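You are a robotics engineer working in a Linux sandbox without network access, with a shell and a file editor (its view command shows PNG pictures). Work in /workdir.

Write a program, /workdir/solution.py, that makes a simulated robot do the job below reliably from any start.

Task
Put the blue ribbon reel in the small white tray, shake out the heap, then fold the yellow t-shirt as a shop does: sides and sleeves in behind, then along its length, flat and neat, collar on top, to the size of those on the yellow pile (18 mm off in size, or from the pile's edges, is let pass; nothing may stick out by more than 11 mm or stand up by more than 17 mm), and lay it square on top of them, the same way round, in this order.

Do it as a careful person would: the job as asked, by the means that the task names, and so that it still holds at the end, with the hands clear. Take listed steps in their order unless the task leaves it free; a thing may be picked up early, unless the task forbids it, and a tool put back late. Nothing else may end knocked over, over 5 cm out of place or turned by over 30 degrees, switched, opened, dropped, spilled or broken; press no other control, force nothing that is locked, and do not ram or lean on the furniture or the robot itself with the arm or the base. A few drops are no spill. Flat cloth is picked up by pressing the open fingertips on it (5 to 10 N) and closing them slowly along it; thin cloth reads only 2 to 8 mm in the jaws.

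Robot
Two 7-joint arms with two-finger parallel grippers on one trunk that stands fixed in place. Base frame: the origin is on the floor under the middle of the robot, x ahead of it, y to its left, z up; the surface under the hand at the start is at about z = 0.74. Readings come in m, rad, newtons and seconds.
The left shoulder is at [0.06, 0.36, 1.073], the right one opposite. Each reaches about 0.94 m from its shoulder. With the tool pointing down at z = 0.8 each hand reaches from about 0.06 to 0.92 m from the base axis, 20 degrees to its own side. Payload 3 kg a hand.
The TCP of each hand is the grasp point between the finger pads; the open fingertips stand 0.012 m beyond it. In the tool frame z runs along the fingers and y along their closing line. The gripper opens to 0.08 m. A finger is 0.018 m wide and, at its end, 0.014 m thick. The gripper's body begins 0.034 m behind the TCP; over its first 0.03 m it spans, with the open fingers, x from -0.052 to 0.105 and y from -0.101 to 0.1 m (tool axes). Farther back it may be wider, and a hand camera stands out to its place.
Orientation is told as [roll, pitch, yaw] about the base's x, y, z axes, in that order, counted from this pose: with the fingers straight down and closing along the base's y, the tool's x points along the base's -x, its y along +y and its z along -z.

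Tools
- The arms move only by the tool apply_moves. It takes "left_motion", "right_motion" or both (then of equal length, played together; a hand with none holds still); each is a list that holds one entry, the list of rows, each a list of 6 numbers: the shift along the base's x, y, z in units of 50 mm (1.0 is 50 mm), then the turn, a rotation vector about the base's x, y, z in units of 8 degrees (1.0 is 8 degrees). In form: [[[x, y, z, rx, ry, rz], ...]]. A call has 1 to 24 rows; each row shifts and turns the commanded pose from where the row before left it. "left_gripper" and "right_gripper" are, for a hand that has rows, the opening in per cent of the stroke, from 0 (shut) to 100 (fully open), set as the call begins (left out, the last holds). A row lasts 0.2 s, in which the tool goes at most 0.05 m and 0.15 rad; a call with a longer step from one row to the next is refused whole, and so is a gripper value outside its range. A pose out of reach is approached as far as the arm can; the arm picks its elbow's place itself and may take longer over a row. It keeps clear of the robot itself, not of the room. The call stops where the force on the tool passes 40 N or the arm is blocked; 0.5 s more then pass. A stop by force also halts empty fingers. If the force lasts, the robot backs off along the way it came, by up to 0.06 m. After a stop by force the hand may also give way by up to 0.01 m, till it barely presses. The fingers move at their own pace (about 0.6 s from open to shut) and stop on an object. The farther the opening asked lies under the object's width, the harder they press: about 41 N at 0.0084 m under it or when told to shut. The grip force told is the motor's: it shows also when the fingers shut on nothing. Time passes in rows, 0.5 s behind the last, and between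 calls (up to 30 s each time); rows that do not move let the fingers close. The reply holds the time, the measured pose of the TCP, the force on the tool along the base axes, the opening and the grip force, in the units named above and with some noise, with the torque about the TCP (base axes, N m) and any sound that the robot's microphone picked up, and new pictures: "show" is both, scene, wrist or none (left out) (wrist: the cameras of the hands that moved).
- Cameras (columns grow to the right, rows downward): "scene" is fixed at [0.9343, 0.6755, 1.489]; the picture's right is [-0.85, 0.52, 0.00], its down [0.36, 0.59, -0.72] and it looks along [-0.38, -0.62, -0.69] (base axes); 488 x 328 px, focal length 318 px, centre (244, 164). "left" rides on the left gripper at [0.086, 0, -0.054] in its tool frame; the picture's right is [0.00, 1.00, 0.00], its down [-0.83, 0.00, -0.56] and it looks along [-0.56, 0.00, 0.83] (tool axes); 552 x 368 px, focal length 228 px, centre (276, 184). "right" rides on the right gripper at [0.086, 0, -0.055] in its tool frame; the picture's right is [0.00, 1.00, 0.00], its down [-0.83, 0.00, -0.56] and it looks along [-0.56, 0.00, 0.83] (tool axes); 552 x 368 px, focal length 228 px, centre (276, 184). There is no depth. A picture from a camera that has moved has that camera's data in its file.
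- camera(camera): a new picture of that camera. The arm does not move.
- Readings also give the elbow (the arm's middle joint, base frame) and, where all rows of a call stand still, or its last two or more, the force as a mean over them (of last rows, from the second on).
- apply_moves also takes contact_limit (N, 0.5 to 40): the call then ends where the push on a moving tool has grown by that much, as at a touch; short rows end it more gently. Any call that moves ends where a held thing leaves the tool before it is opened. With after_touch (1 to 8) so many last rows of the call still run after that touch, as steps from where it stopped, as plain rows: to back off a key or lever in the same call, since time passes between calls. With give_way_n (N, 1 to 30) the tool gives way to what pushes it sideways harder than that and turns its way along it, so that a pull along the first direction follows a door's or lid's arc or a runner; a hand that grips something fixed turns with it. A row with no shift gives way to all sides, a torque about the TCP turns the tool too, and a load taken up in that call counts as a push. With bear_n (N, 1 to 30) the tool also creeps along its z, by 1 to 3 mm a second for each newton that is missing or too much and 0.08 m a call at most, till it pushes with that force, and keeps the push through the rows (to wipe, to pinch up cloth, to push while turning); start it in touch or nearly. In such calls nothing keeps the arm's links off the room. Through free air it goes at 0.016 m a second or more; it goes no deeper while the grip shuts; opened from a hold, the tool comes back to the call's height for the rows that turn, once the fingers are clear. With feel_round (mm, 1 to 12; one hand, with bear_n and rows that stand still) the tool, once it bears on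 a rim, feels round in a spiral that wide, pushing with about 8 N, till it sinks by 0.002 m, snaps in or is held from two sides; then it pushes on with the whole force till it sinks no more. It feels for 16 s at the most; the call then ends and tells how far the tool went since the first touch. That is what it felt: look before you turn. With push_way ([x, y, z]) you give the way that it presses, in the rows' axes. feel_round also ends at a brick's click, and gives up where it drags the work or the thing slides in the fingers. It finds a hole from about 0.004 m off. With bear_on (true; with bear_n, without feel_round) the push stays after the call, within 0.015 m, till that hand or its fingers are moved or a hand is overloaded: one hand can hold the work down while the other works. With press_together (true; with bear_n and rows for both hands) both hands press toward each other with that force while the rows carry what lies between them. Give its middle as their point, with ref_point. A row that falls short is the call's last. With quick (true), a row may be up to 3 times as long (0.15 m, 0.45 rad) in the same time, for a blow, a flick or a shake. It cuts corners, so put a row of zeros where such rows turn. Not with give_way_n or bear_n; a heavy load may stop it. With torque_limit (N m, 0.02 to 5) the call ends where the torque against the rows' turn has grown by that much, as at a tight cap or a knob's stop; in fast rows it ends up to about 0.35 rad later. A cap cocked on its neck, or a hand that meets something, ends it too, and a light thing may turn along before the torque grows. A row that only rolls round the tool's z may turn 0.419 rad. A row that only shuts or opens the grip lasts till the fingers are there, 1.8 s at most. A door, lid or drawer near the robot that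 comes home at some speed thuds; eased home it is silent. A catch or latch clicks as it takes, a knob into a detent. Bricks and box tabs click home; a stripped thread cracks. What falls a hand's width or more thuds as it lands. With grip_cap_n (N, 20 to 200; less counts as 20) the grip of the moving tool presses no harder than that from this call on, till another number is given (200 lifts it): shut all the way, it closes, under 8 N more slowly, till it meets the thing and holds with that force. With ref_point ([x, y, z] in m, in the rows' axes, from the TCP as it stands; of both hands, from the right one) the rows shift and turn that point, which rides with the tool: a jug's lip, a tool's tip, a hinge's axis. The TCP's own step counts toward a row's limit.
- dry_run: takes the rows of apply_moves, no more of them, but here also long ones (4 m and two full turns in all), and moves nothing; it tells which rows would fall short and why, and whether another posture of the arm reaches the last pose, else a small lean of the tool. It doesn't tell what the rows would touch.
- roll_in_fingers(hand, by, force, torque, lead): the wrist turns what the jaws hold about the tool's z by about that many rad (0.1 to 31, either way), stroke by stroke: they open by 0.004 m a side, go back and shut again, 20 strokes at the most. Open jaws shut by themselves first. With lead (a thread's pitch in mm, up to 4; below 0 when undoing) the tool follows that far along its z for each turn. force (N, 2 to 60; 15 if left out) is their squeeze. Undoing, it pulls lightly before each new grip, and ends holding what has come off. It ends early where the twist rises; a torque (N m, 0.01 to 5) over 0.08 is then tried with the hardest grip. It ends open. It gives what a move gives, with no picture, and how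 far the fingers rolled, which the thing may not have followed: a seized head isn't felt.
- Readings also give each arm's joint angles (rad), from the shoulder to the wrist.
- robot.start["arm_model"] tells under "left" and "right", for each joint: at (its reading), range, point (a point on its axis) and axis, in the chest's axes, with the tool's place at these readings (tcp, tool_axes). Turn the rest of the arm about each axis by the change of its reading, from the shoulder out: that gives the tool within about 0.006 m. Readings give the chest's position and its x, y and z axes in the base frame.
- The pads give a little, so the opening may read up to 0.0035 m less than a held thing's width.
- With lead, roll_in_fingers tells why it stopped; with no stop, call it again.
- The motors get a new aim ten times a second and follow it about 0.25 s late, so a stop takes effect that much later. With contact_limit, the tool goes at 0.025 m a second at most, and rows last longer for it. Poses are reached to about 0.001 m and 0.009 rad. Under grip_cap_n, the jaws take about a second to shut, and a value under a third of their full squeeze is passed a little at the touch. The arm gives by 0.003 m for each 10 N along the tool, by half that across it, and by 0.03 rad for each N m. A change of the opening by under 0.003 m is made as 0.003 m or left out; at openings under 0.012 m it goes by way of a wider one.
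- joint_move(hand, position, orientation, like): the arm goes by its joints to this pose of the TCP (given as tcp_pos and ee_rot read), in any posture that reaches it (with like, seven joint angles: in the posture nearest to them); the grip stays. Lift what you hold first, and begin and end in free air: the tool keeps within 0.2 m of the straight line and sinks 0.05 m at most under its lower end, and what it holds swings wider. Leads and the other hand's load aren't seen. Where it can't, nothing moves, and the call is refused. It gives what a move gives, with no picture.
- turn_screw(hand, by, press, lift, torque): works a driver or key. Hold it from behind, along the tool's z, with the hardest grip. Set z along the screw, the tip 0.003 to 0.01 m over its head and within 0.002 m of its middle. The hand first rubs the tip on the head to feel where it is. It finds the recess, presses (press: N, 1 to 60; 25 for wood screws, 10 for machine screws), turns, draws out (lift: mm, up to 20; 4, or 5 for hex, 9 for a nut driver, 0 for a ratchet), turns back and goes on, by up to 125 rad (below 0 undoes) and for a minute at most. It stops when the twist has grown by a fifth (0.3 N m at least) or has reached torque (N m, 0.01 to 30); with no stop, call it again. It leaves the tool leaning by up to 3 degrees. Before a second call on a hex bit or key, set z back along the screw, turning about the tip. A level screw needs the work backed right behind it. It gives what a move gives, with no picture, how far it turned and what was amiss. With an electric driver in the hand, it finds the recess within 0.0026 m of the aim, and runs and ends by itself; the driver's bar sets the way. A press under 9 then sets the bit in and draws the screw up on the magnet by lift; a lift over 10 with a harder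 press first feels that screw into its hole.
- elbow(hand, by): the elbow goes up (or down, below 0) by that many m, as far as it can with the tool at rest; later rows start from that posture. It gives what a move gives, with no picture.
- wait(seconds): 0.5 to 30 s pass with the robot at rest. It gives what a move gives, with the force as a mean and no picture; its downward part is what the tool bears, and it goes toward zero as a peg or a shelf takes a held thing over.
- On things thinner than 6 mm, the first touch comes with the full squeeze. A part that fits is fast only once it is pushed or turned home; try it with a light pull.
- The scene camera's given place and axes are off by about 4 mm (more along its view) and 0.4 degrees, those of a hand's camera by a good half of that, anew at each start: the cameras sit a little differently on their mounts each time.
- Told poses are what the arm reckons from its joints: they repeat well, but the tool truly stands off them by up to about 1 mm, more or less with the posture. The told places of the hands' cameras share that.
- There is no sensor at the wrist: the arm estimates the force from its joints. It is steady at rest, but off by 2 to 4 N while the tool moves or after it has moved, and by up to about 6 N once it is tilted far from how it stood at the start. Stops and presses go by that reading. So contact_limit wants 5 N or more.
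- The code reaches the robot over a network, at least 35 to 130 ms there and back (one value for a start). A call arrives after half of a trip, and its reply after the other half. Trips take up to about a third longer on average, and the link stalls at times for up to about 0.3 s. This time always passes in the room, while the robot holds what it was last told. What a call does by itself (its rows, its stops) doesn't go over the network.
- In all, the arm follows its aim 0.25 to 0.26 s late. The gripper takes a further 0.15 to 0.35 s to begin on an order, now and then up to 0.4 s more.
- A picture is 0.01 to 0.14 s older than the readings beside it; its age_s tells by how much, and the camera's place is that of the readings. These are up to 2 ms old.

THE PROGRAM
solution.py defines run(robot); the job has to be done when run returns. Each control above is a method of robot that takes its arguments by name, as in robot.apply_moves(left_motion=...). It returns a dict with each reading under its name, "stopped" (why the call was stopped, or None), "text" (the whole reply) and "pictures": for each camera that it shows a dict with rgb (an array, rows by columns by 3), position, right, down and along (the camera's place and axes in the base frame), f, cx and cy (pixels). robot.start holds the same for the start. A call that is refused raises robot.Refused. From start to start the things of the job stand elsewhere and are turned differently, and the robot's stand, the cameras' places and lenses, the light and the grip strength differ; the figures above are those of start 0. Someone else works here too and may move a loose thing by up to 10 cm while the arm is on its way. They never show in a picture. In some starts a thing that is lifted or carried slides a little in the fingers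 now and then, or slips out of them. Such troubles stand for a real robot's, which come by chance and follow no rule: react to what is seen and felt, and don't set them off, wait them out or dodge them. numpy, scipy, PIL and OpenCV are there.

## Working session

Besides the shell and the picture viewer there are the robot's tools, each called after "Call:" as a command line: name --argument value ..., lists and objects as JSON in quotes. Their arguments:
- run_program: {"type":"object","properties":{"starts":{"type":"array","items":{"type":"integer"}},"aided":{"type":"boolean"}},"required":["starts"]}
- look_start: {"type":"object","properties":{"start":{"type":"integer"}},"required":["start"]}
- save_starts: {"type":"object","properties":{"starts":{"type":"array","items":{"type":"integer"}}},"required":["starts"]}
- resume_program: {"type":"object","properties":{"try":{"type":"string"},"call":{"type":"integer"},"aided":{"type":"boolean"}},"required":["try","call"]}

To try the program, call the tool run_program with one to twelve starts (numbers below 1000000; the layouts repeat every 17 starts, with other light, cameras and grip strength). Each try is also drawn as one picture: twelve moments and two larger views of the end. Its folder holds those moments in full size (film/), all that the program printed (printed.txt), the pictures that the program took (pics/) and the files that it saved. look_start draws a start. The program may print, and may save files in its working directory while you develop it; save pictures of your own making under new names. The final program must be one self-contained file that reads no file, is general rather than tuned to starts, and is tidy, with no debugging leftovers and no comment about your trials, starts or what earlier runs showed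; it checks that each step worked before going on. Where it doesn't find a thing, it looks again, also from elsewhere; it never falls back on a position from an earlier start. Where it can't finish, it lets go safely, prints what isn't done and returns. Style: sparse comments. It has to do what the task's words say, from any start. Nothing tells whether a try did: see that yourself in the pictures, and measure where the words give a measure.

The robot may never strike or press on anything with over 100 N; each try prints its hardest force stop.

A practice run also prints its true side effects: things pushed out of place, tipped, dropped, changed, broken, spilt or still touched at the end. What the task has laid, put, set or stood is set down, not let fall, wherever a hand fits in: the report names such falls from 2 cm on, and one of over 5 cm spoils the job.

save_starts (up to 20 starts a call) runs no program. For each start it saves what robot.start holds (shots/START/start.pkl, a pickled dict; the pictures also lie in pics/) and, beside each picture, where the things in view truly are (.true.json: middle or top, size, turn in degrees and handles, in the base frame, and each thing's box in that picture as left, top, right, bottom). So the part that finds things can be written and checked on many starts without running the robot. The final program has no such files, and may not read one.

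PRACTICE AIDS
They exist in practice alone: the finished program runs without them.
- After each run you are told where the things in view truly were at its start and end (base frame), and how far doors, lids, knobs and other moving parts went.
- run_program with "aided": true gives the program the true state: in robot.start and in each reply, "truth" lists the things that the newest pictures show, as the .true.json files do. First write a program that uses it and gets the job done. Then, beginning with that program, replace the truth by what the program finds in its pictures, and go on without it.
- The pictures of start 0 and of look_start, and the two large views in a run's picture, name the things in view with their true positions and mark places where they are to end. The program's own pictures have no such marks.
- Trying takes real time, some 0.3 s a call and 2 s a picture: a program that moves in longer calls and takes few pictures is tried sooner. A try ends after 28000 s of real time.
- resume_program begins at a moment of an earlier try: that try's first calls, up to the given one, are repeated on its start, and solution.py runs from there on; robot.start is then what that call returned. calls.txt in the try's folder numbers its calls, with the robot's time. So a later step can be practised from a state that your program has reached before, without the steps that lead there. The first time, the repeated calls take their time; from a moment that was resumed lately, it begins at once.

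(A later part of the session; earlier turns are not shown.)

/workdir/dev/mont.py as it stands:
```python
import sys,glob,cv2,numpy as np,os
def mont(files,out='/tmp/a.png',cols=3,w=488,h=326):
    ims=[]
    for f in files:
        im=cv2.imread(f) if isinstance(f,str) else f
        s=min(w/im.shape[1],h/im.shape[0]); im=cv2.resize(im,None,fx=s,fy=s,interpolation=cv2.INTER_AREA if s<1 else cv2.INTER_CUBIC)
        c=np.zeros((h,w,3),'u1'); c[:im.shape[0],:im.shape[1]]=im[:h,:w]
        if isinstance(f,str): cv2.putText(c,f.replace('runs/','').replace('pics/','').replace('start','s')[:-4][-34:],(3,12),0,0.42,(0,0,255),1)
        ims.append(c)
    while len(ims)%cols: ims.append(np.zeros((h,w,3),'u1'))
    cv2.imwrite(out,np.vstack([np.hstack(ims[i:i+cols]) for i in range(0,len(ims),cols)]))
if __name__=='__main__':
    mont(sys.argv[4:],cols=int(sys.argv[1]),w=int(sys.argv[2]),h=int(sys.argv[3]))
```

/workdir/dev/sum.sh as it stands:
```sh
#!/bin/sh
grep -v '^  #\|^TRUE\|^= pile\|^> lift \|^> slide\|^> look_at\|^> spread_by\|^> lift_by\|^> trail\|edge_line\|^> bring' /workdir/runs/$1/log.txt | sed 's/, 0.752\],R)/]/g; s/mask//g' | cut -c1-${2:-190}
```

```bash
cd /workdir; for s in 57 52 60 47 53 54; do echo == $s; sh dev/sum.sh 051_start$s 215 | grep -v "^  \|^Trace\|^$\|seen_in\|^> survey\|^> pick\|^> put"; grep -h "leant\|blocked" runs/051_start$s/log.txt | cut -c1-300; done
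```

```text
== 57
> make_room (0.032) real 30
> work_on (0.032) (0.000) real 67
= fit_shirt Lie([0.699, 0.681],130.0,m0.16,ov0.211)
> start_afresh (0.032) real 67
> work_on (0.062) (0.000) real 229
= fit_shirt Lie([0.562, 0.241],52.2,m0.25,ov0.355)
> spread {left:([0.751, 0.367],right:([0.54, -0.02]} 0.620 0.440 real 229
> work_on (0.127) (0.000) real 411
= fit_shirt Lie([0.714, 0.155],-5.7,m0.59,ov0.706)
= best_hold (0.108,True,({left:([0.517, 0.323],right:([0.483, 0.026]},0.311,0.460))
> spread {left:([0.517, 0.323],right:([0.483, 0.026]} 0.311 0.460 20 real 412
> work_on (0.156) (0.004) real 538
= fit_shirt Lie([0.599, 0.1],154.3,m0.66,ov0.877)
> fold_near_side {left:([0.363, 0.077],right:([0.738, -0.067]} 0.423 real 538
> fold_far_side real 750
= fit_shirt Lie([0.472, 0.164],84.1,m0.94,ov0.958)
PROFILE half [94, 99, 100, 98, 97, 97, 101, 97] [167, 168, 170, 169, 173, 242, 261, 153] width [261, 267, 270, 267, 270, 339, 362, 250]
PROFILE strip [89, 99, 100, 97, 96, 96, 100, 102] [99, 99, 100, 98, 100, 100, 100, 102] width [188, 198, 200, 195, 196, 196, 200, 204]
= find_strip Box([0.474, 0.159],83.9,[0.483, 0.196])
> fold_onto_pile Box([0.474, 0.159],83.9,[0.483, 0.196]) real 848
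T strip  own (-199   78   2) (-229  -46   2) ( 153   40   5) ( 140  -43   1) neck ( 238    9   2) corners (-231  -96   2) (-215   88   9) ( 231 -101  12) ( 252   66   2) top 0.775 real 863
> take_middle Box([0.473, 0.153],83.9,[0.483, 0.196]) real 863
T far    own (-200   78   2) (-214  -55   2) ( 151   37   6) ( 136  -45   1) neck ( 230   -4   2) corners (-215 -106   3) (-215   87  12) ( 214 -116  10) ( 229   75  17) top 0.775 real 911
T leaned own (-200   77   2) (-213  -56   2) ( 151   37   6) ( 136  -45   1) neck ( 230   -4   2) corners (-214 -106   3) (-215   86  12) ( 214 -116   8) ( 212   90  12) top 0.777 real 923
GAPS 0.0078 0.0034
T both   own (-197   79   2) (-212  -55   2) ( 139   43   5) ( 133  -42   1) neck ( 220    9   2) corners (-214 -106   3) (-208   88  15) ( 215 -104  11) ( 234   66   2) top 0.778 real 1008
T laid   own (  81   74  63) (  84  -52  62) (  41   48  61) (  43  -40  55) neck ( 119   12  49) corners (-117  -97  61) (-120  100  69) ( 116 -100  63) ( 115   89  73) top 0.823 real 1077
T patted own (  79   74  62) (  84  -52  62) (  41   48  61) (  43  -40  55) neck ( 119   11  48) corners (-119  -99  53) (-122  101  63) ( 115 -101  61) ( 110   99  70) top 0.818 real 1121
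> check_packet real 1121
EXTENT [-126. -108.] [116. 114.] print [-23.   5.]
= packet_errors (0.007,0.008,0.017)
== 52
> make_room (0.040) real 31
> work_on (0.040) (0.000) real 52
= fit_shirt Lie([0.878, 0.23],70.7,m0.16,ov0.231)
> start_afresh (0.040) real 52
> work_on (0.075) (0.000) real 229
= fit_shirt Lie([0.53, 0.261],-39.5,m0.34,ov0.408)
> spread {left:([0.758, 0.36],right:([0.462, 0.021]} 0.620 0.440 real 229
> work_on (0.101) (0.000) real 419
= fit_shirt Lie([0.828, 0.19],138.8,m0.48,ov0.556)
= best_hold (0.843,True,({left:([0.615, 0.25],right:([0.865, -0.067]},0.432,0.390))
> spread {left:([0.615, 0.25],right:([0.865, -0.067]} 0.432 0.390 0 real 419
> work_on (0.134) (0.000) real 562
= fit_shirt Lie([0.686, 0.191],85.2,m0.56,ov0.738)
> fold_near_side {left:([0.61, 0.403],right:([0.58, -0.022]} 0.423 real 563
> fold_far_side real 730
= fit_shirt Lie([0.524, 0.172],82.4,m0.91,ov0.950)
Shaking the shirt out again: the shirt does not lie face up
> let_go real 735
> work_on (0.138) (0.000) real 739
= fit_shirt Lie([0.523, 0.174],82.9,m0.58,ov0.744)
= best_hold (0.014,False,({left:([0.649, 0.367],right:([0.587, -0.062]},0.423,0.370))
> spread {left:([0.649, 0.367],right:([0.587, -0.062]} 0.423 0.370 0 real 740
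> work_on (0.140) (0.000) real 858
= fit_shirt Lie([0.669, 0.159],90.5,m0.56,ov0.754)
> spread {left:([0.572, 0.364],right:([0.576, -0.064]} 0.423 0.370 real 858
> work_on (0.136) (0.000) real 984
= fit_shirt Lie([0.676, 0.158],89.7,m0.58,ov0.743)
> fold_near_side {left:([0.584, 0.366],right:([0.583, -0.066]} 0.423 real 984
> fold_far_side real 1086
= fit_shirt Lie([0.521, 0.181],84.0,m0.91,ov0.942)
PROFILE half [105, 105, 107, 106, 105, 101, 100, 98] [174, 175, 175, 176, 178, 247, 266, 179] width [279, 280, 282, 282, 283, 348, 366, 277]
PROFILE strip [102, 101, 103, 104, 103, 101, 103, 101] [94, 94, 96, 98, 98, 99, 101, 104] width [196, 195, 199, 202, 201, 200, 204, 205]
= find_strip Box([0.519, 0.176],82.0,[0.494, 0.199])
> fold_onto_pile Box([0.519, 0.176],82.0,[0.494, 0.199]) real 1167
T strip  own (-234   35   2) (-217  -21   1) ( 162   40   5) ( 142  -46   1) neck ( 241    1   3) corners (-228  -99  16) (-237   95  12) ( 239  -97  21) ( 227   99  11) top 0.763 real 1181
> take_middle Box([0.518, 0.171],82.0,[0.494, 0.199]) real 1181
T far    own (-234   34   2) (-201  -35   1) ( 160   36   6) ( 138  -47   1) neck ( 232  -13   2) corners (-207 -115  12) (-234   78   5) ( 223 -111  22) ( 224   95   6) top 0.766 real 1238
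T leaned own (-234   34   2) (-201  -35   1) ( 160   36   6) ( 139  -47   1) neck ( 232  -13   2) corners (-206 -115  12) (-234   78   5) ( 223 -111  22) ( 223   95   6) top 0.777 real 1247
GAPS 0.0059 0.0027
T both   own (-217   53   2) (-200  -35   1) ( 146   43   5) ( 134  -42   1) neck ( 220    3   2) corners (-206 -108   9) (-213   97   4) ( 218  -96  19) ( 200  108   7) top 0.778 real 1339
T laid   own (  85   50  57) (  84  -27  59) (  45   44  60) (  34  -38  59) neck ( 118    4  51) corners (-111 -101  70) (-120  104  65) ( 117  -97  67) ( 101  111  57) top 0.822 real 1398
T patted own (  85   50  57) (  84  -27  59) (  46   44  60) (  34  -38  60) neck ( 118    5  51) corners (-125  -93  61) (-124  103  68) ( 116  -98  66) ( 101  113  58) top 0.818 real 1430
> check_packet real 1430
EXTENT [-134. -107.] [121. 110.] print [-33.  -3.]
= packet_errors (0.012,0.011,0.007)
== 60
> make_room (0.029) real 33
> work_on (0.027) (0.000) real 65
= fit_shirt Lie([0.666, -0.112],-103.5,m0.18,ov0.152)
> start_afresh (0.027) real 65
> work_on (0.054) (0.002) real 248
= fit_shirt Lie([0.469, -0.161],115.0,m0.25,ov0.306)
> spread {left:([0.434, 0.064],right:([0.69, -0.311]} 0.620 0.440 real 248
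> work_on (0.119) (0.002) real 429
= fit_shirt Lie([0.716, -0.143],-0.6,m0.56,ov0.663)
= best_hold (0.104,False,({left:([0.496, 0.011],right:([0.51, -0.288]},0.311,0.460))
> spread {left:([0.496, 0.011],right:([0.51, -0.288]} 0.311 0.460 20 real 429
> work_on (0.160) (0.000) real 557
= fit_shirt Lie([0.58, -0.043],-158.9,m0.72,ov0.906)
> spread {left:([0.739, 0.115],right:([0.356, -0.022]} 0.423 0.370 real 557
> work_on (0.124) (0.000) real 699
= fit_shirt Lie([0.628, -0.099],-93.4,m0.51,ov0.699)
> fold_near_side {left:([0.549, 0.105],right:([0.53, -0.292]} 0.423 real 699
> fold_far_side real 831
= fit_shirt Lie([0.479, -0.11],-83.9,m0.94,ov0.948)
PROFILE half [174, 174, 176, 175, 180, 250, 260, 149] [106, 105, 103, 101, 104, 106, 109, 111] width [280, 279, 279, 276, 284, 356, 369, 260]
PROFILE strip [99, 98, 99, 98, 97, 97, 100, 99] [103, 98, 100, 100, 101, 101, 101, 103] width [202, 196, 199, 198, 198, 198, 201, 202]
= find_strip Box([0.479, -0.107],-84.2,[0.484, 0.197])
> fold_onto_pile Box([0.479, -0.107],-84.2,[0.484, 0.197]) real 1026
T strip  own (-229   22   9) (-222  -70   2) ( 139   46   1) ( 146  -45   5) neck ( 239    2   2) corners (-221 -103  14) (-225  100  11) ( 218  -98  19) ( 229  102   9) top 0.77 real 1040
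> take_middle Box([0.478, -0.101],-84.2,[0.484, 0.197]) real 1040
T far    own (-214   39   9) (-223  -70   2) ( 136   47   1) ( 141  -43   6) neck ( 231   17   2) corners (-223  -97   9) (-202  117  12) ( 217  -91  10) ( 210  116   8) top 0.769 real 1078
T leaned own (-214   40   9) (-223  -70   2) ( 136   47   1) ( 140  -42   5) neck ( 230   18   2) corners (-223  -97   9) (-202  117  10) ( 216  -88  14) ( 209  116   8) top 0.782 real 1086
GAPS 0.0041 0.003
T both   own (-213   38   9) (-213  -74   2) ( 134   44   1) ( 131  -46   5) neck ( 223   11   2) corners (-211 -104   9) (-201  111  17) ( 203  -98  12) ( 208  110   9) top 0.78 real 1132
T laid   own (  97   35  55) (  95  -81  56) (  42   37  58) (  30  -51  60) neck ( 117    8  46) corners (-122  -87  68) (-120   99  74) (  98 -109  63) ( 106  106  70) top 0.822 real 1205
T patted own (  98   36  55) (  95  -81  56) (  42   36  58) (  30  -51  60) neck ( 117    8  45) corners (-113 -101  66) (-122  101  68) ( 103 -106  66) ( 105  106  64) top 0.816 real 1244
> check_packet real 1244
EXTENT [-129. -111.] [119. 107.] print [-41.   9.]
= packet_errors (0.007,0.004,0.009)
== 47
> make_room (0.036) real 29
> work_on (0.036) (0.000) real 65
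= fit_shirt Lie([0.647, 0.588],-93.0,m0.19,ov0.206)
> start_afresh (0.036) real 65
> work_on (0.060) (0.000) real 243
= fit_shirt Lie([0.71, 0.131],38.9,m0.23,ov0.331)
> spread {left:([0.735, 0.38],right:([0.539, -0.017]} 0.620 0.440 real 244
> work_on (0.127) (0.000) real 450
= fit_shirt Lie([0.725, 0.153],-5.3,m0.55,ov0.679)
= best_hold (0.112,True,({left:([0.527, 0.324],right:([0.494, 0.018]},0.311,0.460))
> spread {left:([0.527, 0.324],right:([0.494, 0.018]} 0.311 0.460 20 real 451
> work_on (0.167) (0.004) real 654
= fit_shirt Lie([0.602, 0.092],159.1,m0.73,ov0.913)
> fold_near_side {left:([0.382, 0.073],right:([0.748, -0.072]} 0.423 real 654
> fold_far_side real 819
= fit_shirt Lie([0.485, 0.187],82.6,m0.79,ov0.919)
PROFILE half [105, 95, 97, 99, 100, 103, 105, 94] [175, 171, 169, 168, 212, 255, 224, 101] width [280, 266, 266, 267, 312, 358, 329, 195]
PROFILE strip [104, 100, 98, 99, 99, 101, 103, 104] [105, 98, 98, 98, 98, 98, 97, 100] width [209, 198, 196, 197, 197, 199, 200, 204]
= find_strip Box([0.483, 0.175],83.7,[0.46, 0.197])
> fold_onto_pile Box([0.483, 0.175],83.7,[0.46, 0.197]) real 910
T strip  own (-195   56   1) (-197  -76   2) ( 137   49   9) ( 130  -20   1) neck ( 222   13   2) corners (-219  -99  19) (-218   96  22) ( 213  -99  11) ( 214  100  13) top 0.769 real 927
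> take_middle Box([0.482, 0.169],83.7,[0.46, 0.197]) real 927
T far    own (-193   53   1) (-189  -82   2) ( 135   45   9) ( 125  -23   1) neck ( 216    3   2) corners (-200 -111  12) (-211   93  18) ( 198 -108   9) ( 214   91  15) top 0.772 real 976
T leaned own (-193   53   1) (-189  -82   2) ( 134   43  10) ( 124  -23   1) neck ( 215    2   2) corners (-200 -111  11) (-211   93  18) ( 196 -110   9) ( 213   89  17) top 0.782 real 985
GAPS 0.0067 0.0042
T both   own (-186   57   1) (-189  -82   2) ( 123   49   8) ( 118  -22   1) neck ( 206   12   2) corners (-200 -109  12) (-202   98  18) ( 195 -100  12) ( 198  100  17) top 0.783 real 1046
T laid   own (  93   71  66) (  94  -69  71) (  21   52  70) (  32  -22  60) neck ( 102   16  57) corners (-111  -99  74) (-115  102  66) ( 100  -97  57) (  93  109  57) top 0.829 real 1117
T patted own (  94   72  62) (  91  -64  66) (  21   52  70) (  33  -22  60) neck ( 102   16  57) corners (-112 -100  67) (-116  105  63) ( 102  -95  56) (  97  106  62) top 0.821 real 1162
> check_packet real 1162
EXTENT [-123. -101.] [115. 112.] print [-34.   3.]
= packet_errors (0.004,-0.002,0.006)
== 53
> make_room (0.030) real 38
> work_on (0.030) (0.000) real 64
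= fit_shirt Lie([0.437, 0.532],-64.5,m0.20,ov0.173)
> start_afresh (0.030) real 64
> work_on (0.066) (0.000) real 235
= fit_shirt Lie([0.459, 0.258],-39.6,m0.28,ov0.342)
> spread {left:([0.701, 0.367],right:([0.418, 0.034]} 0.620 0.440 real 236
> work_on (0.108) (0.001) real 429
= fit_shirt Lie([0.763, 0.147],130.7,m0.51,ov0.599)
= best_hold (0.456,False,({left:([0.557, 0.232],right:([0.776, -0.109]},0.432,0.390))
> spread {left:([0.557, 0.232],right:([0.776, -0.109]} 0.432 0.390 0 real 429
> work_on (0.121) (0.000) real 591
= fit_shirt Lie([0.627, 0.158],79.6,m0.37,ov0.688)
> start_afresh (0.121) real 591
> work_on (0.072) (0.000) real 727
= fit_shirt Lie([0.492, 0.167],-106.1,m0.23,ov0.402)
> spread {left:([0.701, 0.372],right:([0.347, 0.005]} 0.620 0.440 real 727
> work_on (0.106) (0.001) real 875
= fit_shirt Lie([0.773, 0.121],132.8,m0.52,ov0.584)
= best_hold (0.443,False,({left:([0.565, 0.198],right:([0.789, -0.139]},0.432,0.390))
> spread {left:([0.565, 0.198],right:([0.789, -0.139]} 0.432 0.390 0 real 876
> work_on (0.117) (0.000) real 1017
= fit_shirt Lie([0.633, 0.173],82.3,m0.37,ov0.665)
> start_afresh (0.117) real 1018
> work_on (0.049) (0.000) real 1152
= fit_shirt Lie([0.474, 0.217],-111.8,m0.24,ov0.277)
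> spread {left:([0.696, 0.363],right:([0.406, 0.022]} 0.620 0.440 real 1152
> work_on (0.094) (0.000) real 1312
= fit_shirt Lie([0.836, 0.147],177.5,m0.32,ov0.464)
> spread {left:([0.573, 0.16],right:([0.824, -0.009]} 0.620 0.440 real 1312
> work_on (0.119) (0.002) real 1445
= fit_shirt Lie([0.676, 0.086],-155.3,m0.38,ov0.667)
= best_hold (1.662,False,({left:([0.476, 0.262],right:([0.607, -0.082]},0.490,0.380))
> start_afresh (0.119) real 1445
> work_on (0.061) (0.002) real 1543
= fit_shirt Lie([0.599, 0.094],35.5,m0.21,ov0.337)
> spread {left:([0.692, 0.361],right:([0.435, -0.045]} 0.620 0.440 real 1543
> work_on (0.096) (0.002) real 1662
= fit_shirt Lie([0.793, 0.18],151.0,m0.49,ov0.522)
= best_hold (0.556,False,({left:([0.805, 0.443],right:([0.582, 0.024]},0.490,0.380))
> spread {left:([0.805, 0.443],right:([0.582, 0.024]} 0.490 0.380 0 real 1662
> work_on (0.127) (0.000) real 1763
= fit_shirt Lie([0.622, 0.141],-0.6,m0.62,ov0.710)
= best_hold (0.081,True,({left:([0.408, 0.291],right:([0.389, -0.003]},0.311,0.460))
> spread {left:([0.408, 0.291],right:([0.389, -0.003]} 0.311 0.460 20 real 1763
> work_on (0.163) (0.003) real 1858
= fit_shirt Lie([0.59, 0.09],158.9,m0.75,ov0.925)
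> fold_near_side {left:([0.367, 0.079],right:([0.761, -0.079]} 0.423 real 1858
> fold_far_side real 1935
= fit_shirt Lie([0.485, 0.18],83.4,m0.93,ov0.965)
PROFILE half [97, 100, 102, 101, 99, 98, 100, 98] [169, 170, 170, 172, 174, 241, 265, 166] width [266, 270, 272, 273, 273, 339, 365, 264]
PROFILE strip [96, 103, 102, 103, 102, 101, 103, 101] [91, 92, 94, 96, 98, 99, 101, 103] width [187, 195, 196, 199, 200, 200, 204, 204]
= find_strip Box([0.488, 0.175],82.4,[0.486, 0.197])
> fold_onto_pile Box([0.488, 0.175],82.4,[0.486, 0.197]) real 2003
T strip  own (-216   55   2) (-227  -31   1) ( 159   45   7) ( 149  -52   1) neck ( 239    4   4) corners (-228  -97   8) (-239   82  13) ( 236  -95  21) ( 230   99   9) top 0.771 real 2016
> take_middle Box([0.487, 0.169],82.4,[0.486, 0.197]) real 2016
T far    own (-212   50   4) (-212  -47   1) ( 157   40   7) ( 146  -54   1) neck ( 233   -9   2) corners (-205 -112   6) (-238   68  13) ( 222 -106  21) ( 229   93   9) top 0.768 real 2052
T leaned own (-212   50   4) (-211  -47   1) ( 157   40   7) ( 146  -54   1) neck ( 233   -9   2) corners (-205 -113   6) (-238   68  13) ( 222 -106  21) ( 229   93   9) top 0.778 real 2061
GAPS 0.007 0.0038
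RuntimeError: dev time limit
During handling of the above exception, another exception occurred:
RuntimeError: dev time limit
== 54
> make_room (0.034) real 29
> set_down right [0.44, -0.54] real 106
Trying the mat again: the left hand did not arrive
> work_on (0.026) (0.000) real 226
= fit_shirt Lie([0.631, -0.483],149.7,m0.15,ov0.150)
> start_afresh (0.026) real 226
> work_on (0.066) (0.000) real 404
= fit_shirt Lie([0.45, -0.457],46.9,m0.30,ov0.372)
> start_afresh (0.066) real 404
> work_on (0.070) (0.000) real 522
= fit_shirt Lie([0.469, -0.392],119.6,m0.24,ov0.352)
> spread {left:([0.321, -0.165],right:([0.699, -0.507]} 0.620 0.440 real 522
> work_on (0.111) (0.001) real 684
= fit_shirt Lie([0.767, -0.254],145.6,m0.53,ov0.606)
= best_hold (0.797,False,({left:([0.808, 0.02],right:([0.544, -0.389]},0.490,0.380))
> spread {left:([0.808, 0.02],right:([0.544, -0.389]} 0.490 0.380 0 real 685
> work_on (0.130) (0.000) real 806
= fit_shirt Lie([0.617, -0.293],0.9,m0.66,ov0.720)
= best_hold (0.060,True,({left:([0.401, -0.148],right:([0.387, -0.453]},0.311,0.460))
> spread {left:([0.401, -0.148],right:([0.387, -0.453]} 0.311 0.460 20 real 807
> work_on (0.173) (0.004) real 929
= fit_shirt Lie([0.58, -0.207],-162.8,m0.88,ov0.938)
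> fold_near_side {left:([0.763, -0.047],right:([0.349, -0.185]} 0.423 real 929
Shaking the shirt out again: the left hand did not arrive
> let_go real 1111
> work_on (0.143) (0.003) real 1122
= fit_shirt Lie([0.497, -0.21],-84.7,m0.58,ov0.777)
= best_hold (0.257,True,({left:([0.624, 0.029],right:([0.608, -0.409]},0.432,0.390))
> spread {left:([0.624, 0.029],right:([0.608, -0.409]} 0.432 0.390 0 real 1123
> work_on (0.158) (0.004) real 1233
= fit_shirt Lie([0.61, -0.313],-81.5,m0.68,ov0.850)
> fold_near_side {left:([0.487, -0.104],right:([0.546, -0.535]} 0.423 real 1233
> fold_far_side real 1339
= fit_shirt Lie([0.485, -0.207],-83.9,m0.90,ov0.940)
PROFILE half [172, 174, 173, 174, 178, 248, 269, 174] [104, 102, 101, 102, 103, 104, 104, 101] width [276, 276, 274, 276, 281, 352, 373, 275]
PROFILE strip [103, 104, 102, 102, 100, 99, 100, 104] [99, 100, 101, 101, 102, 101, 103, 101] width [202, 204, 203, 203, 202, 200, 203, 205]
= find_strip Box([0.486, -0.212],-84.2,[0.496, 0.201])
> fold_onto_pile Box([0.486, -0.212],-84.2,[0.496, 0.201]) real 1415
T strip  own (-235   28   2) (-233  -41   2) ( 146   55   1) ( 144  -40   6) neck ( 240    1   2) corners (-233  -99  12) (-235  100  11) ( 228  -90  18) ( 232  101   7) top 0.768 real 1416
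> take_middle Box([0.486, -0.206],-84.2,[0.496, 0.201]) real 1416
T far    own (-224   46   2) (-231  -40   1) ( 144   56   1) ( 141  -37   8) neck ( 229   16   2) corners (-233  -89   9) (-216  118  12) ( 222  -91   3) ( 213  115   6) top 0.767 real 1460
T leaned own (-224   46   2) (-231  -40   1) ( 143   56   1) ( 139  -37   8) neck ( 227   19   2) corners (-233  -89   9) (-216  120   9) ( 221  -90   5) ( 209  118   7) top 0.779 real 1467
GAPS 0.0064 0.0037
T both   own (-224   46   2) (-219  -51   1) ( 138   52   1) ( 128  -41   6) neck ( 220    9   2) corners (-217 -100   9) (-220  110   4) ( 205 -100   4) ( 209  110   7) top 0.779 real 1510
T laid   own ( 106   39  56) ( 100  -57  59) (  44   51  59) (  33  -40  60) neck ( 120   18  48) corners (-111 -100  64) (-120   97  69) ( 112  -97  62) ( 108  119  63) top 0.82 real 1557
T patted own ( 106   40  56) ( 100  -57  59) (  44   51  59) (  33  -40  60) neck ( 119   20  48) corners (-112 -100  59) (-123   96  62) ( 112  -98  63) ( 106  120  66) top 0.818 real 1587
> check_packet real 1587
EXTENT [-122. -112.] [130. 124.] print [-27.  13.]
= packet_errors (0.016,0.021,0.013)
Folding the shirt again: the shirt does not lie square on the pile
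> take_back real 1593
> set_down left [0.496, -0.283] real 1689
> work_on (0.036) (0.000) real 1738
= fit_shirt Lie([0.352, -0.379],-126.3,m0.18,ov0.197)
> start_afresh (0.036) real 1738
> work_on (0.072) (0.000) real 1844
= fit_shirt Lie([0.481, -0.397],125.2,m0.23,ov0.408)
> spread {left:([0.383, -0.188],right:([0.705, -0.503]} 0.620 0.440 real 1845
Shaking the shirt out again: the shirt slipped out of a hand
> let_go real 1917
> work_on (0.071) (0.000) real 1987
= fit_shirt Lie([0.647, -0.242],-144.2,m0.26,ov0.398)
> start_afresh (0.071) real 1987
> work_on (0.066) (0.001) real 2092
= fit_shirt Lie([0.673, -0.213],-145.0,m0.29,ov0.352)
> spread {left:([0.446, -0.119],right:([0.705, -0.491]} 0.620 0.440 real 2092
RuntimeError: dev time limit
During handling of the above exception, another exception occurred:
RuntimeError: dev time limit
```

```bash
cd /workdir; python3 dev/pv2.py 051_start57 051_start52 051_start60 051_start47 051_start53 051_start54
```

```text
(no output)
```

View /tmp/a.png

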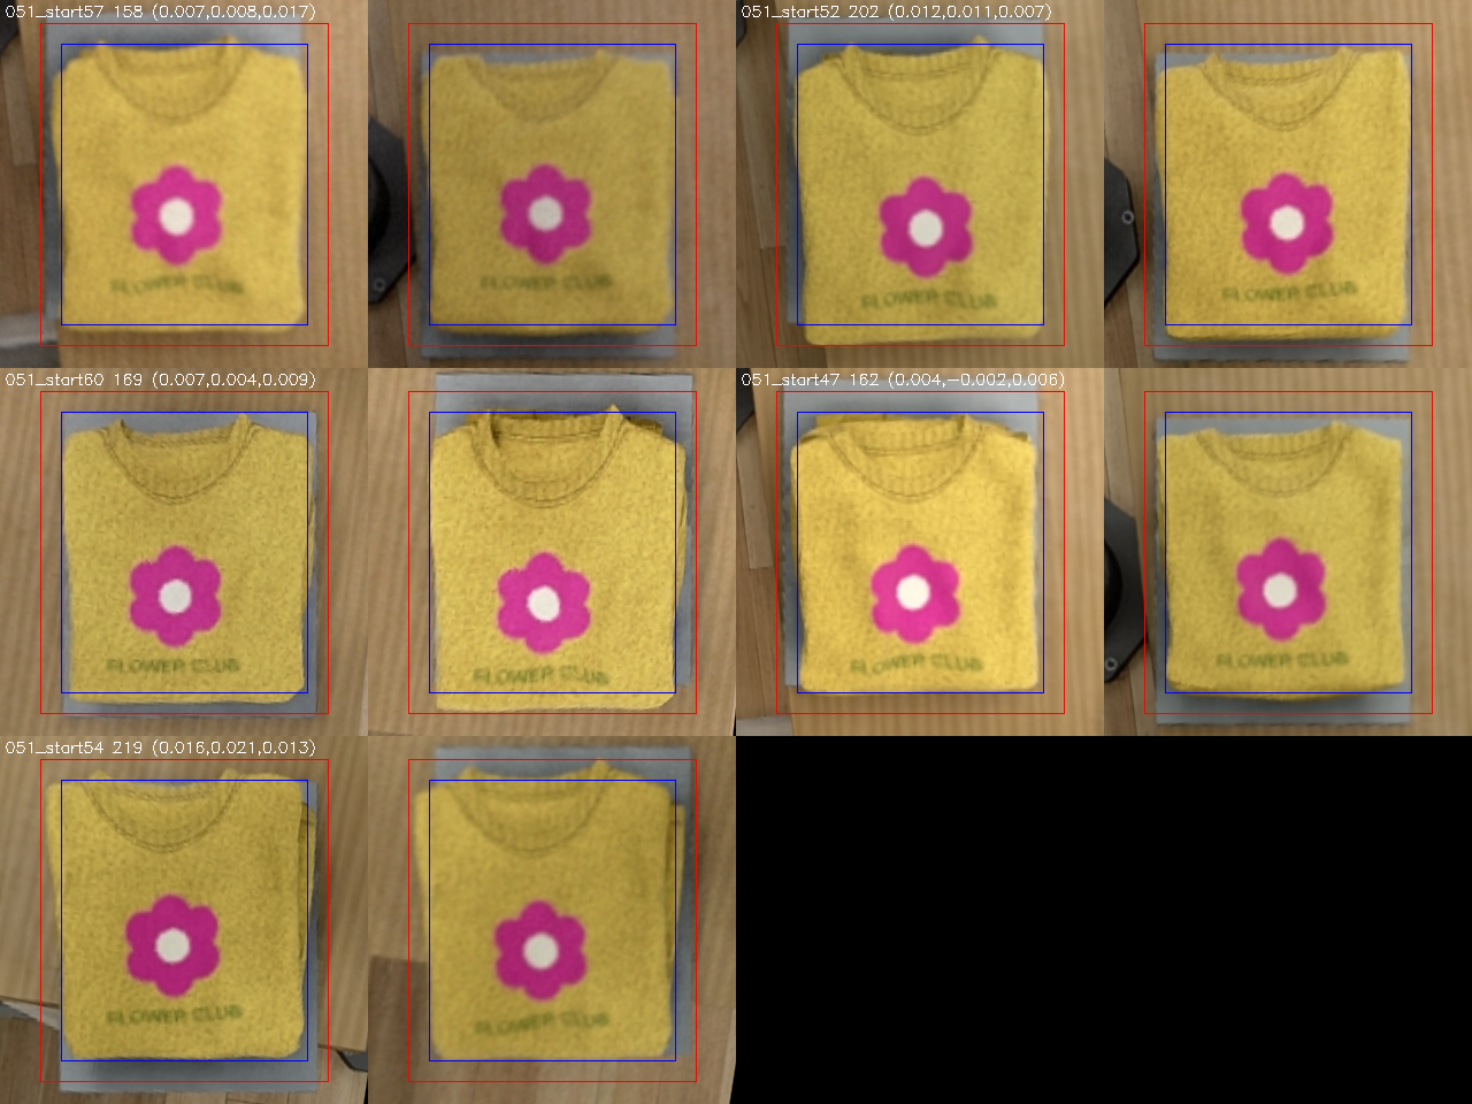

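```bash
cd /workdir; grep -B9 -A3 "did not arrive\|slipped" runs/051_start54/log.txt | grep -v "^TRUE\|^= pile" | cut -c1-260; python3 dev/gaps.py 051_start5[2347] 051_start60 051_start47 | cut -c1-190 | grep -v "0.620"; python3 dev/mont.py 6 320 192 runs/051_start53/v*.png runs/051_start54/v0[2-9]*.png
```

```text
  #35 t=60.6 left_gr=100.0 right_g=100.0 l [0.459, 0.25, 1.219] [0, 10, 0] F[1.5, -0.1, 0.1] g0.0801 r [0.461, -0.251, 1.221] [0, 10, 0] F[0.0, -0.9, 0.3] g0.0796  
> bring Box([0.44, 0.197],-83.0,[0.3, 0.25]) [-1, 1] 0.020 6 real 178
> slide Box([0.44, 0.197],-83.0,[0.3, 0.25]) [-1, 1] real 178
  #38 t=66.9 left_gr=35.0 right_g=35.0 l [0.278, -0.129, 0.781] [0, -6, -27] F[1.2, -0.2, 1.7] g0.0284 r [0.657, -0.282, 0.782] [0, -6, 153] F[0.6, -1.7, -2.1] g0.0279  
  #39 t=68.3  l [0.278, -0.128, 0.756] [0, -6, -27] F[-0.1, -0.2, 1.6] g0.0284 r [0.659, -0.281, 0.757] [0, -6, 153] F[0.4, -0.5, -0.9] g0.0279  
  #40 t=73.9  l [0.385, 0.25, 0.755] [0, -6, -74] F[-3.5, 1.5, -0.2] g0.0293 r [0.526, -0.113, 0.756] [0, -6, 106] F[3.5, -4.0, -1.8] g0.0288  
  #41 t=77.1  l [0.505, 0.348, 0.754] [1, -6, -115] F[-1.0, 4.1, 1.1] g0.0288 r [0.368, -0.008, 0.755] [0, -6, 62] F[-0.2, -6.0, -0.9] g0.0288  left hand out of reach, approached as far as the arm can: row 13 (row 13: joint 5, 6 at its end (1 is at the shoulde
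Trying the mat again: the left hand did not arrive
> look_at_pile Box([0.44, 0.197],-32.5,[0.3, 0.25]) real 198
  #42 t=78.5 left_gr=100.0 right_g=100.0 l [0.504, 0.347, 0.764] [1, -6, -115] F[0.5, -0.7, 1.2] g0.0796 r [0.369, -0.006, 0.797] [0, -6, 62] F[0.7, -1.2, -2.1] g0.0801  left hand out of reach, approached as far as the arm can: row 1 (row 1: joint 5, 6 at its 
  #43 t=83.1 joint_move {'hand': 'left', 'position': [0.5, 0.36, 1.07], 'orientation': [0, 0, 0], 'like': [0, -0.3, 0, 2.4, 0, 1.0, 0]} 37, -0.759] / right_elbow: [0.131, -0.183, 1.3379] / chest position: [0.0002, 0.0, 1.0729] / chest axes: [[1.0, 0.0, 0.0], [
--
  #134 t=310.5 left_gr=50.0 l [0.758, -0.048, 0.758] [0, 27, -161] F[0.2, 0.4, 2.6] g0.0403  
  #135 t=311.9 bear_n=9 l [0.76, -0.048, 0.757] [0, 27, -161] F[-1.3, -0.2, 7.0] g0.0403  
  #136 t=318.1 bear_n=9 left_gr=0.0 l [0.762, -0.048, 0.757] [1, 27, -161] F[-1.1, 0.8, 9.9] g0.0044  
  #137 t=321.9  l [0.527, 0.023, 1.163] [0, 0, -83] F[2.2, 0.0, 1.3] g0.0037 r [0.581, -0.41, 1.168] [0, 0, 98] F[-0.6, 0.4, -2.7] g0.0055  
  #138 t=324.5 quick=True l [0.527, 0.022, 1.164] [0, 0, -83] F[1.1, -0.1, 0.0] g0.0035 r [0.581, -0.41, 1.167] [0, 0, 97] F[0.1, 0.1, -1.2] g0.0055  
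  #139 t=327.4  l [0.776, 0.057, 1.135] [19, -10, -85] F[1.4, -0.9, 0.5] g0.0035 r [0.831, -0.386, 1.135] [-25, 4, 96] F[0.7, -1.1, -2.2] g0.0055  
  #140 t=332.6  l [0.369, 0.008, 0.771] [22, 0, -83] F[1.5, -1.3, 1.3] g0.0035 r [0.423, -0.435, 0.77] [-19, -1, 97] F[0.1, -0.5, -1.6] g0.0053  
  #141 t=335.1 left_gr=30.0 right_g=30.0 l [0.369, 0.009, 0.77] [22, 0, -83] F[1.9, -1.3, 1.7] g0.0235 r [0.423, -0.435, 0.77] [-20, -1, 97] F[-0.5, -1.3, -0.9] g0.0242  
  #142 t=337.7  l [0.333, 0.004, 0.831] [15, 1, -85] F[0.8, -0.3, 1.1] g0.0235 r [0.379, -0.441, 0.808] [-8, -5, 97] F[0.1, 0.4, -2.0] g0.0242  right hand out of reach, approached as far as the arm can: row 5 (row 5: the arm would meet the robot's body; short 
Shaking the shirt out again: the left hand did not arrive
> let_go real 1111
  #143 t=339.4 left_gr=70.0 right_g=70.0 l [0.333, 0.004, 0.831] [15, 1, -85] F[0.6, -0.3, 1.5] g0.0554 r [0.38, -0.441, 0.808] [-8, -5, 97] F[0.3, 0.4, -1.8] g0.0563  
  #144 t=340.8 left_gr=100.0 right_g=100.0 l [0.332, 0.004, 0.856] [15, 1, -85] F[0.4, -0.2, 0.7] g0.0794 r [0.38, -0.441, 0.808] [-8, -5, 97] F[-0.3, 1.3, -1.5] g0.0801  right hand out of reach, approached as far as the arm can: row 1 (row 1: the arm would me
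--
> spread {left:([0.383, -0.188, 0.752],R),right:([0.705, -0.503, 0.752],R)} 0.620 0.440 real 1845
  #257 t=614.8 left_gr=50.0 right_g=50.0 l [0.383, -0.147, 0.959] [0, 0, -44] F[-0.9, -0.7, 1.0] g0.0400 r [0.704, -0.542, 0.959] [0, 0, 136] F[0.6, -0.6, -1.0] g0.0398  
  #258 t=616.8 left_gr=50.0 right_g=50.0 l [0.382, -0.188, 0.763] [0, 0, -44] F[0.6, 0.4, 1.5] g0.0400 r [0.706, -0.503, 0.763] [0, 0, 136] F[0.5, -1.3, -0.4] g0.0398  
  #259 t=618.2 bear_n=7 l [0.382, -0.188, 0.757] [0, 0, -44] F[1.3, 0.4, 1.7] g0.0400 r [0.706, -0.502, 0.758] [0, 0, 136] F[0.5, 0.2, 6.2] g0.0396  
  #260 t=619.6 bear_n=7 l [0.382, -0.188, 0.754] [0, 0, -44] F[0.1, 1.6, 6.1] g0.0400 r [0.707, -0.503, 0.758] [0, 0, 136] F[-1.0, 0.4, 8.4] g0.0398  
  #261 t=625.7 bear_n=7 left_gr=0.0 right_g=0.0 l [0.382, -0.188, 0.754] [0, 0, -44] F[-1.3, 2.5, 7.8] g0.0033 r [0.706, -0.504, 0.758] [0, 0, 136] F[-0.8, -1.7, 6.6] g0.0035  
  #262 t=629.5  l [0.4, -0.056, 1.247] [0, 0, -90] F[0.2, -0.1, 0.9] g0.0033 r [0.399, -0.508, 1.246] [0, 0, 90] F[-0.5, -0.2, -2.9] g0.0033  
  #263 t=636.5 contact=7 l [0.4, 0.11, 1.247] [0, 0, -90] F[0.3, -1.2, 0.5] g0.0000 stopped in row 9 (left hand): the held thing left the tool; the commanded pose is now the measured one stopped in row 9 (left hand): the held thing left the tool; the commanded
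  #264 t=637.5  l [0.4, 0.018, 1.251] [0, 0, -90] F[1.4, 0.1, 1.3] g0.0000 r [0.4, -0.585, 1.251] [0, 0, 90] F[-0.6, -0.2, -2.5] g0.0031  
Shaking the shirt out again: the shirt slipped out of a hand
> let_go real 1917
  #265 t=640.5  l [0.439, 0.5, 1.079] [0, -1, 0] F[0.4, 0.1, 0.2] g0.0000  
  #266 t=644.1  r [0.446, -0.584, 1.381] [0, 0, 20] F[-1.0, -1.3, -2.5] g0.0031  Traceback (most recent call last):
  File "/workdir/dev/gaps.py", line 5, in <module>
    L=open(f'/workdir/runs/{run}/log.txt').read().split('\n'); ctx=''; lie=''
      ~~~~^^^^^^^^^^^^^^^^^^^^^^^^^^^^^^^^
FileNotFoundError: [Errno 2] No such file or directory: '/workdir/runs/051_start5[2347]/log.txt'
```

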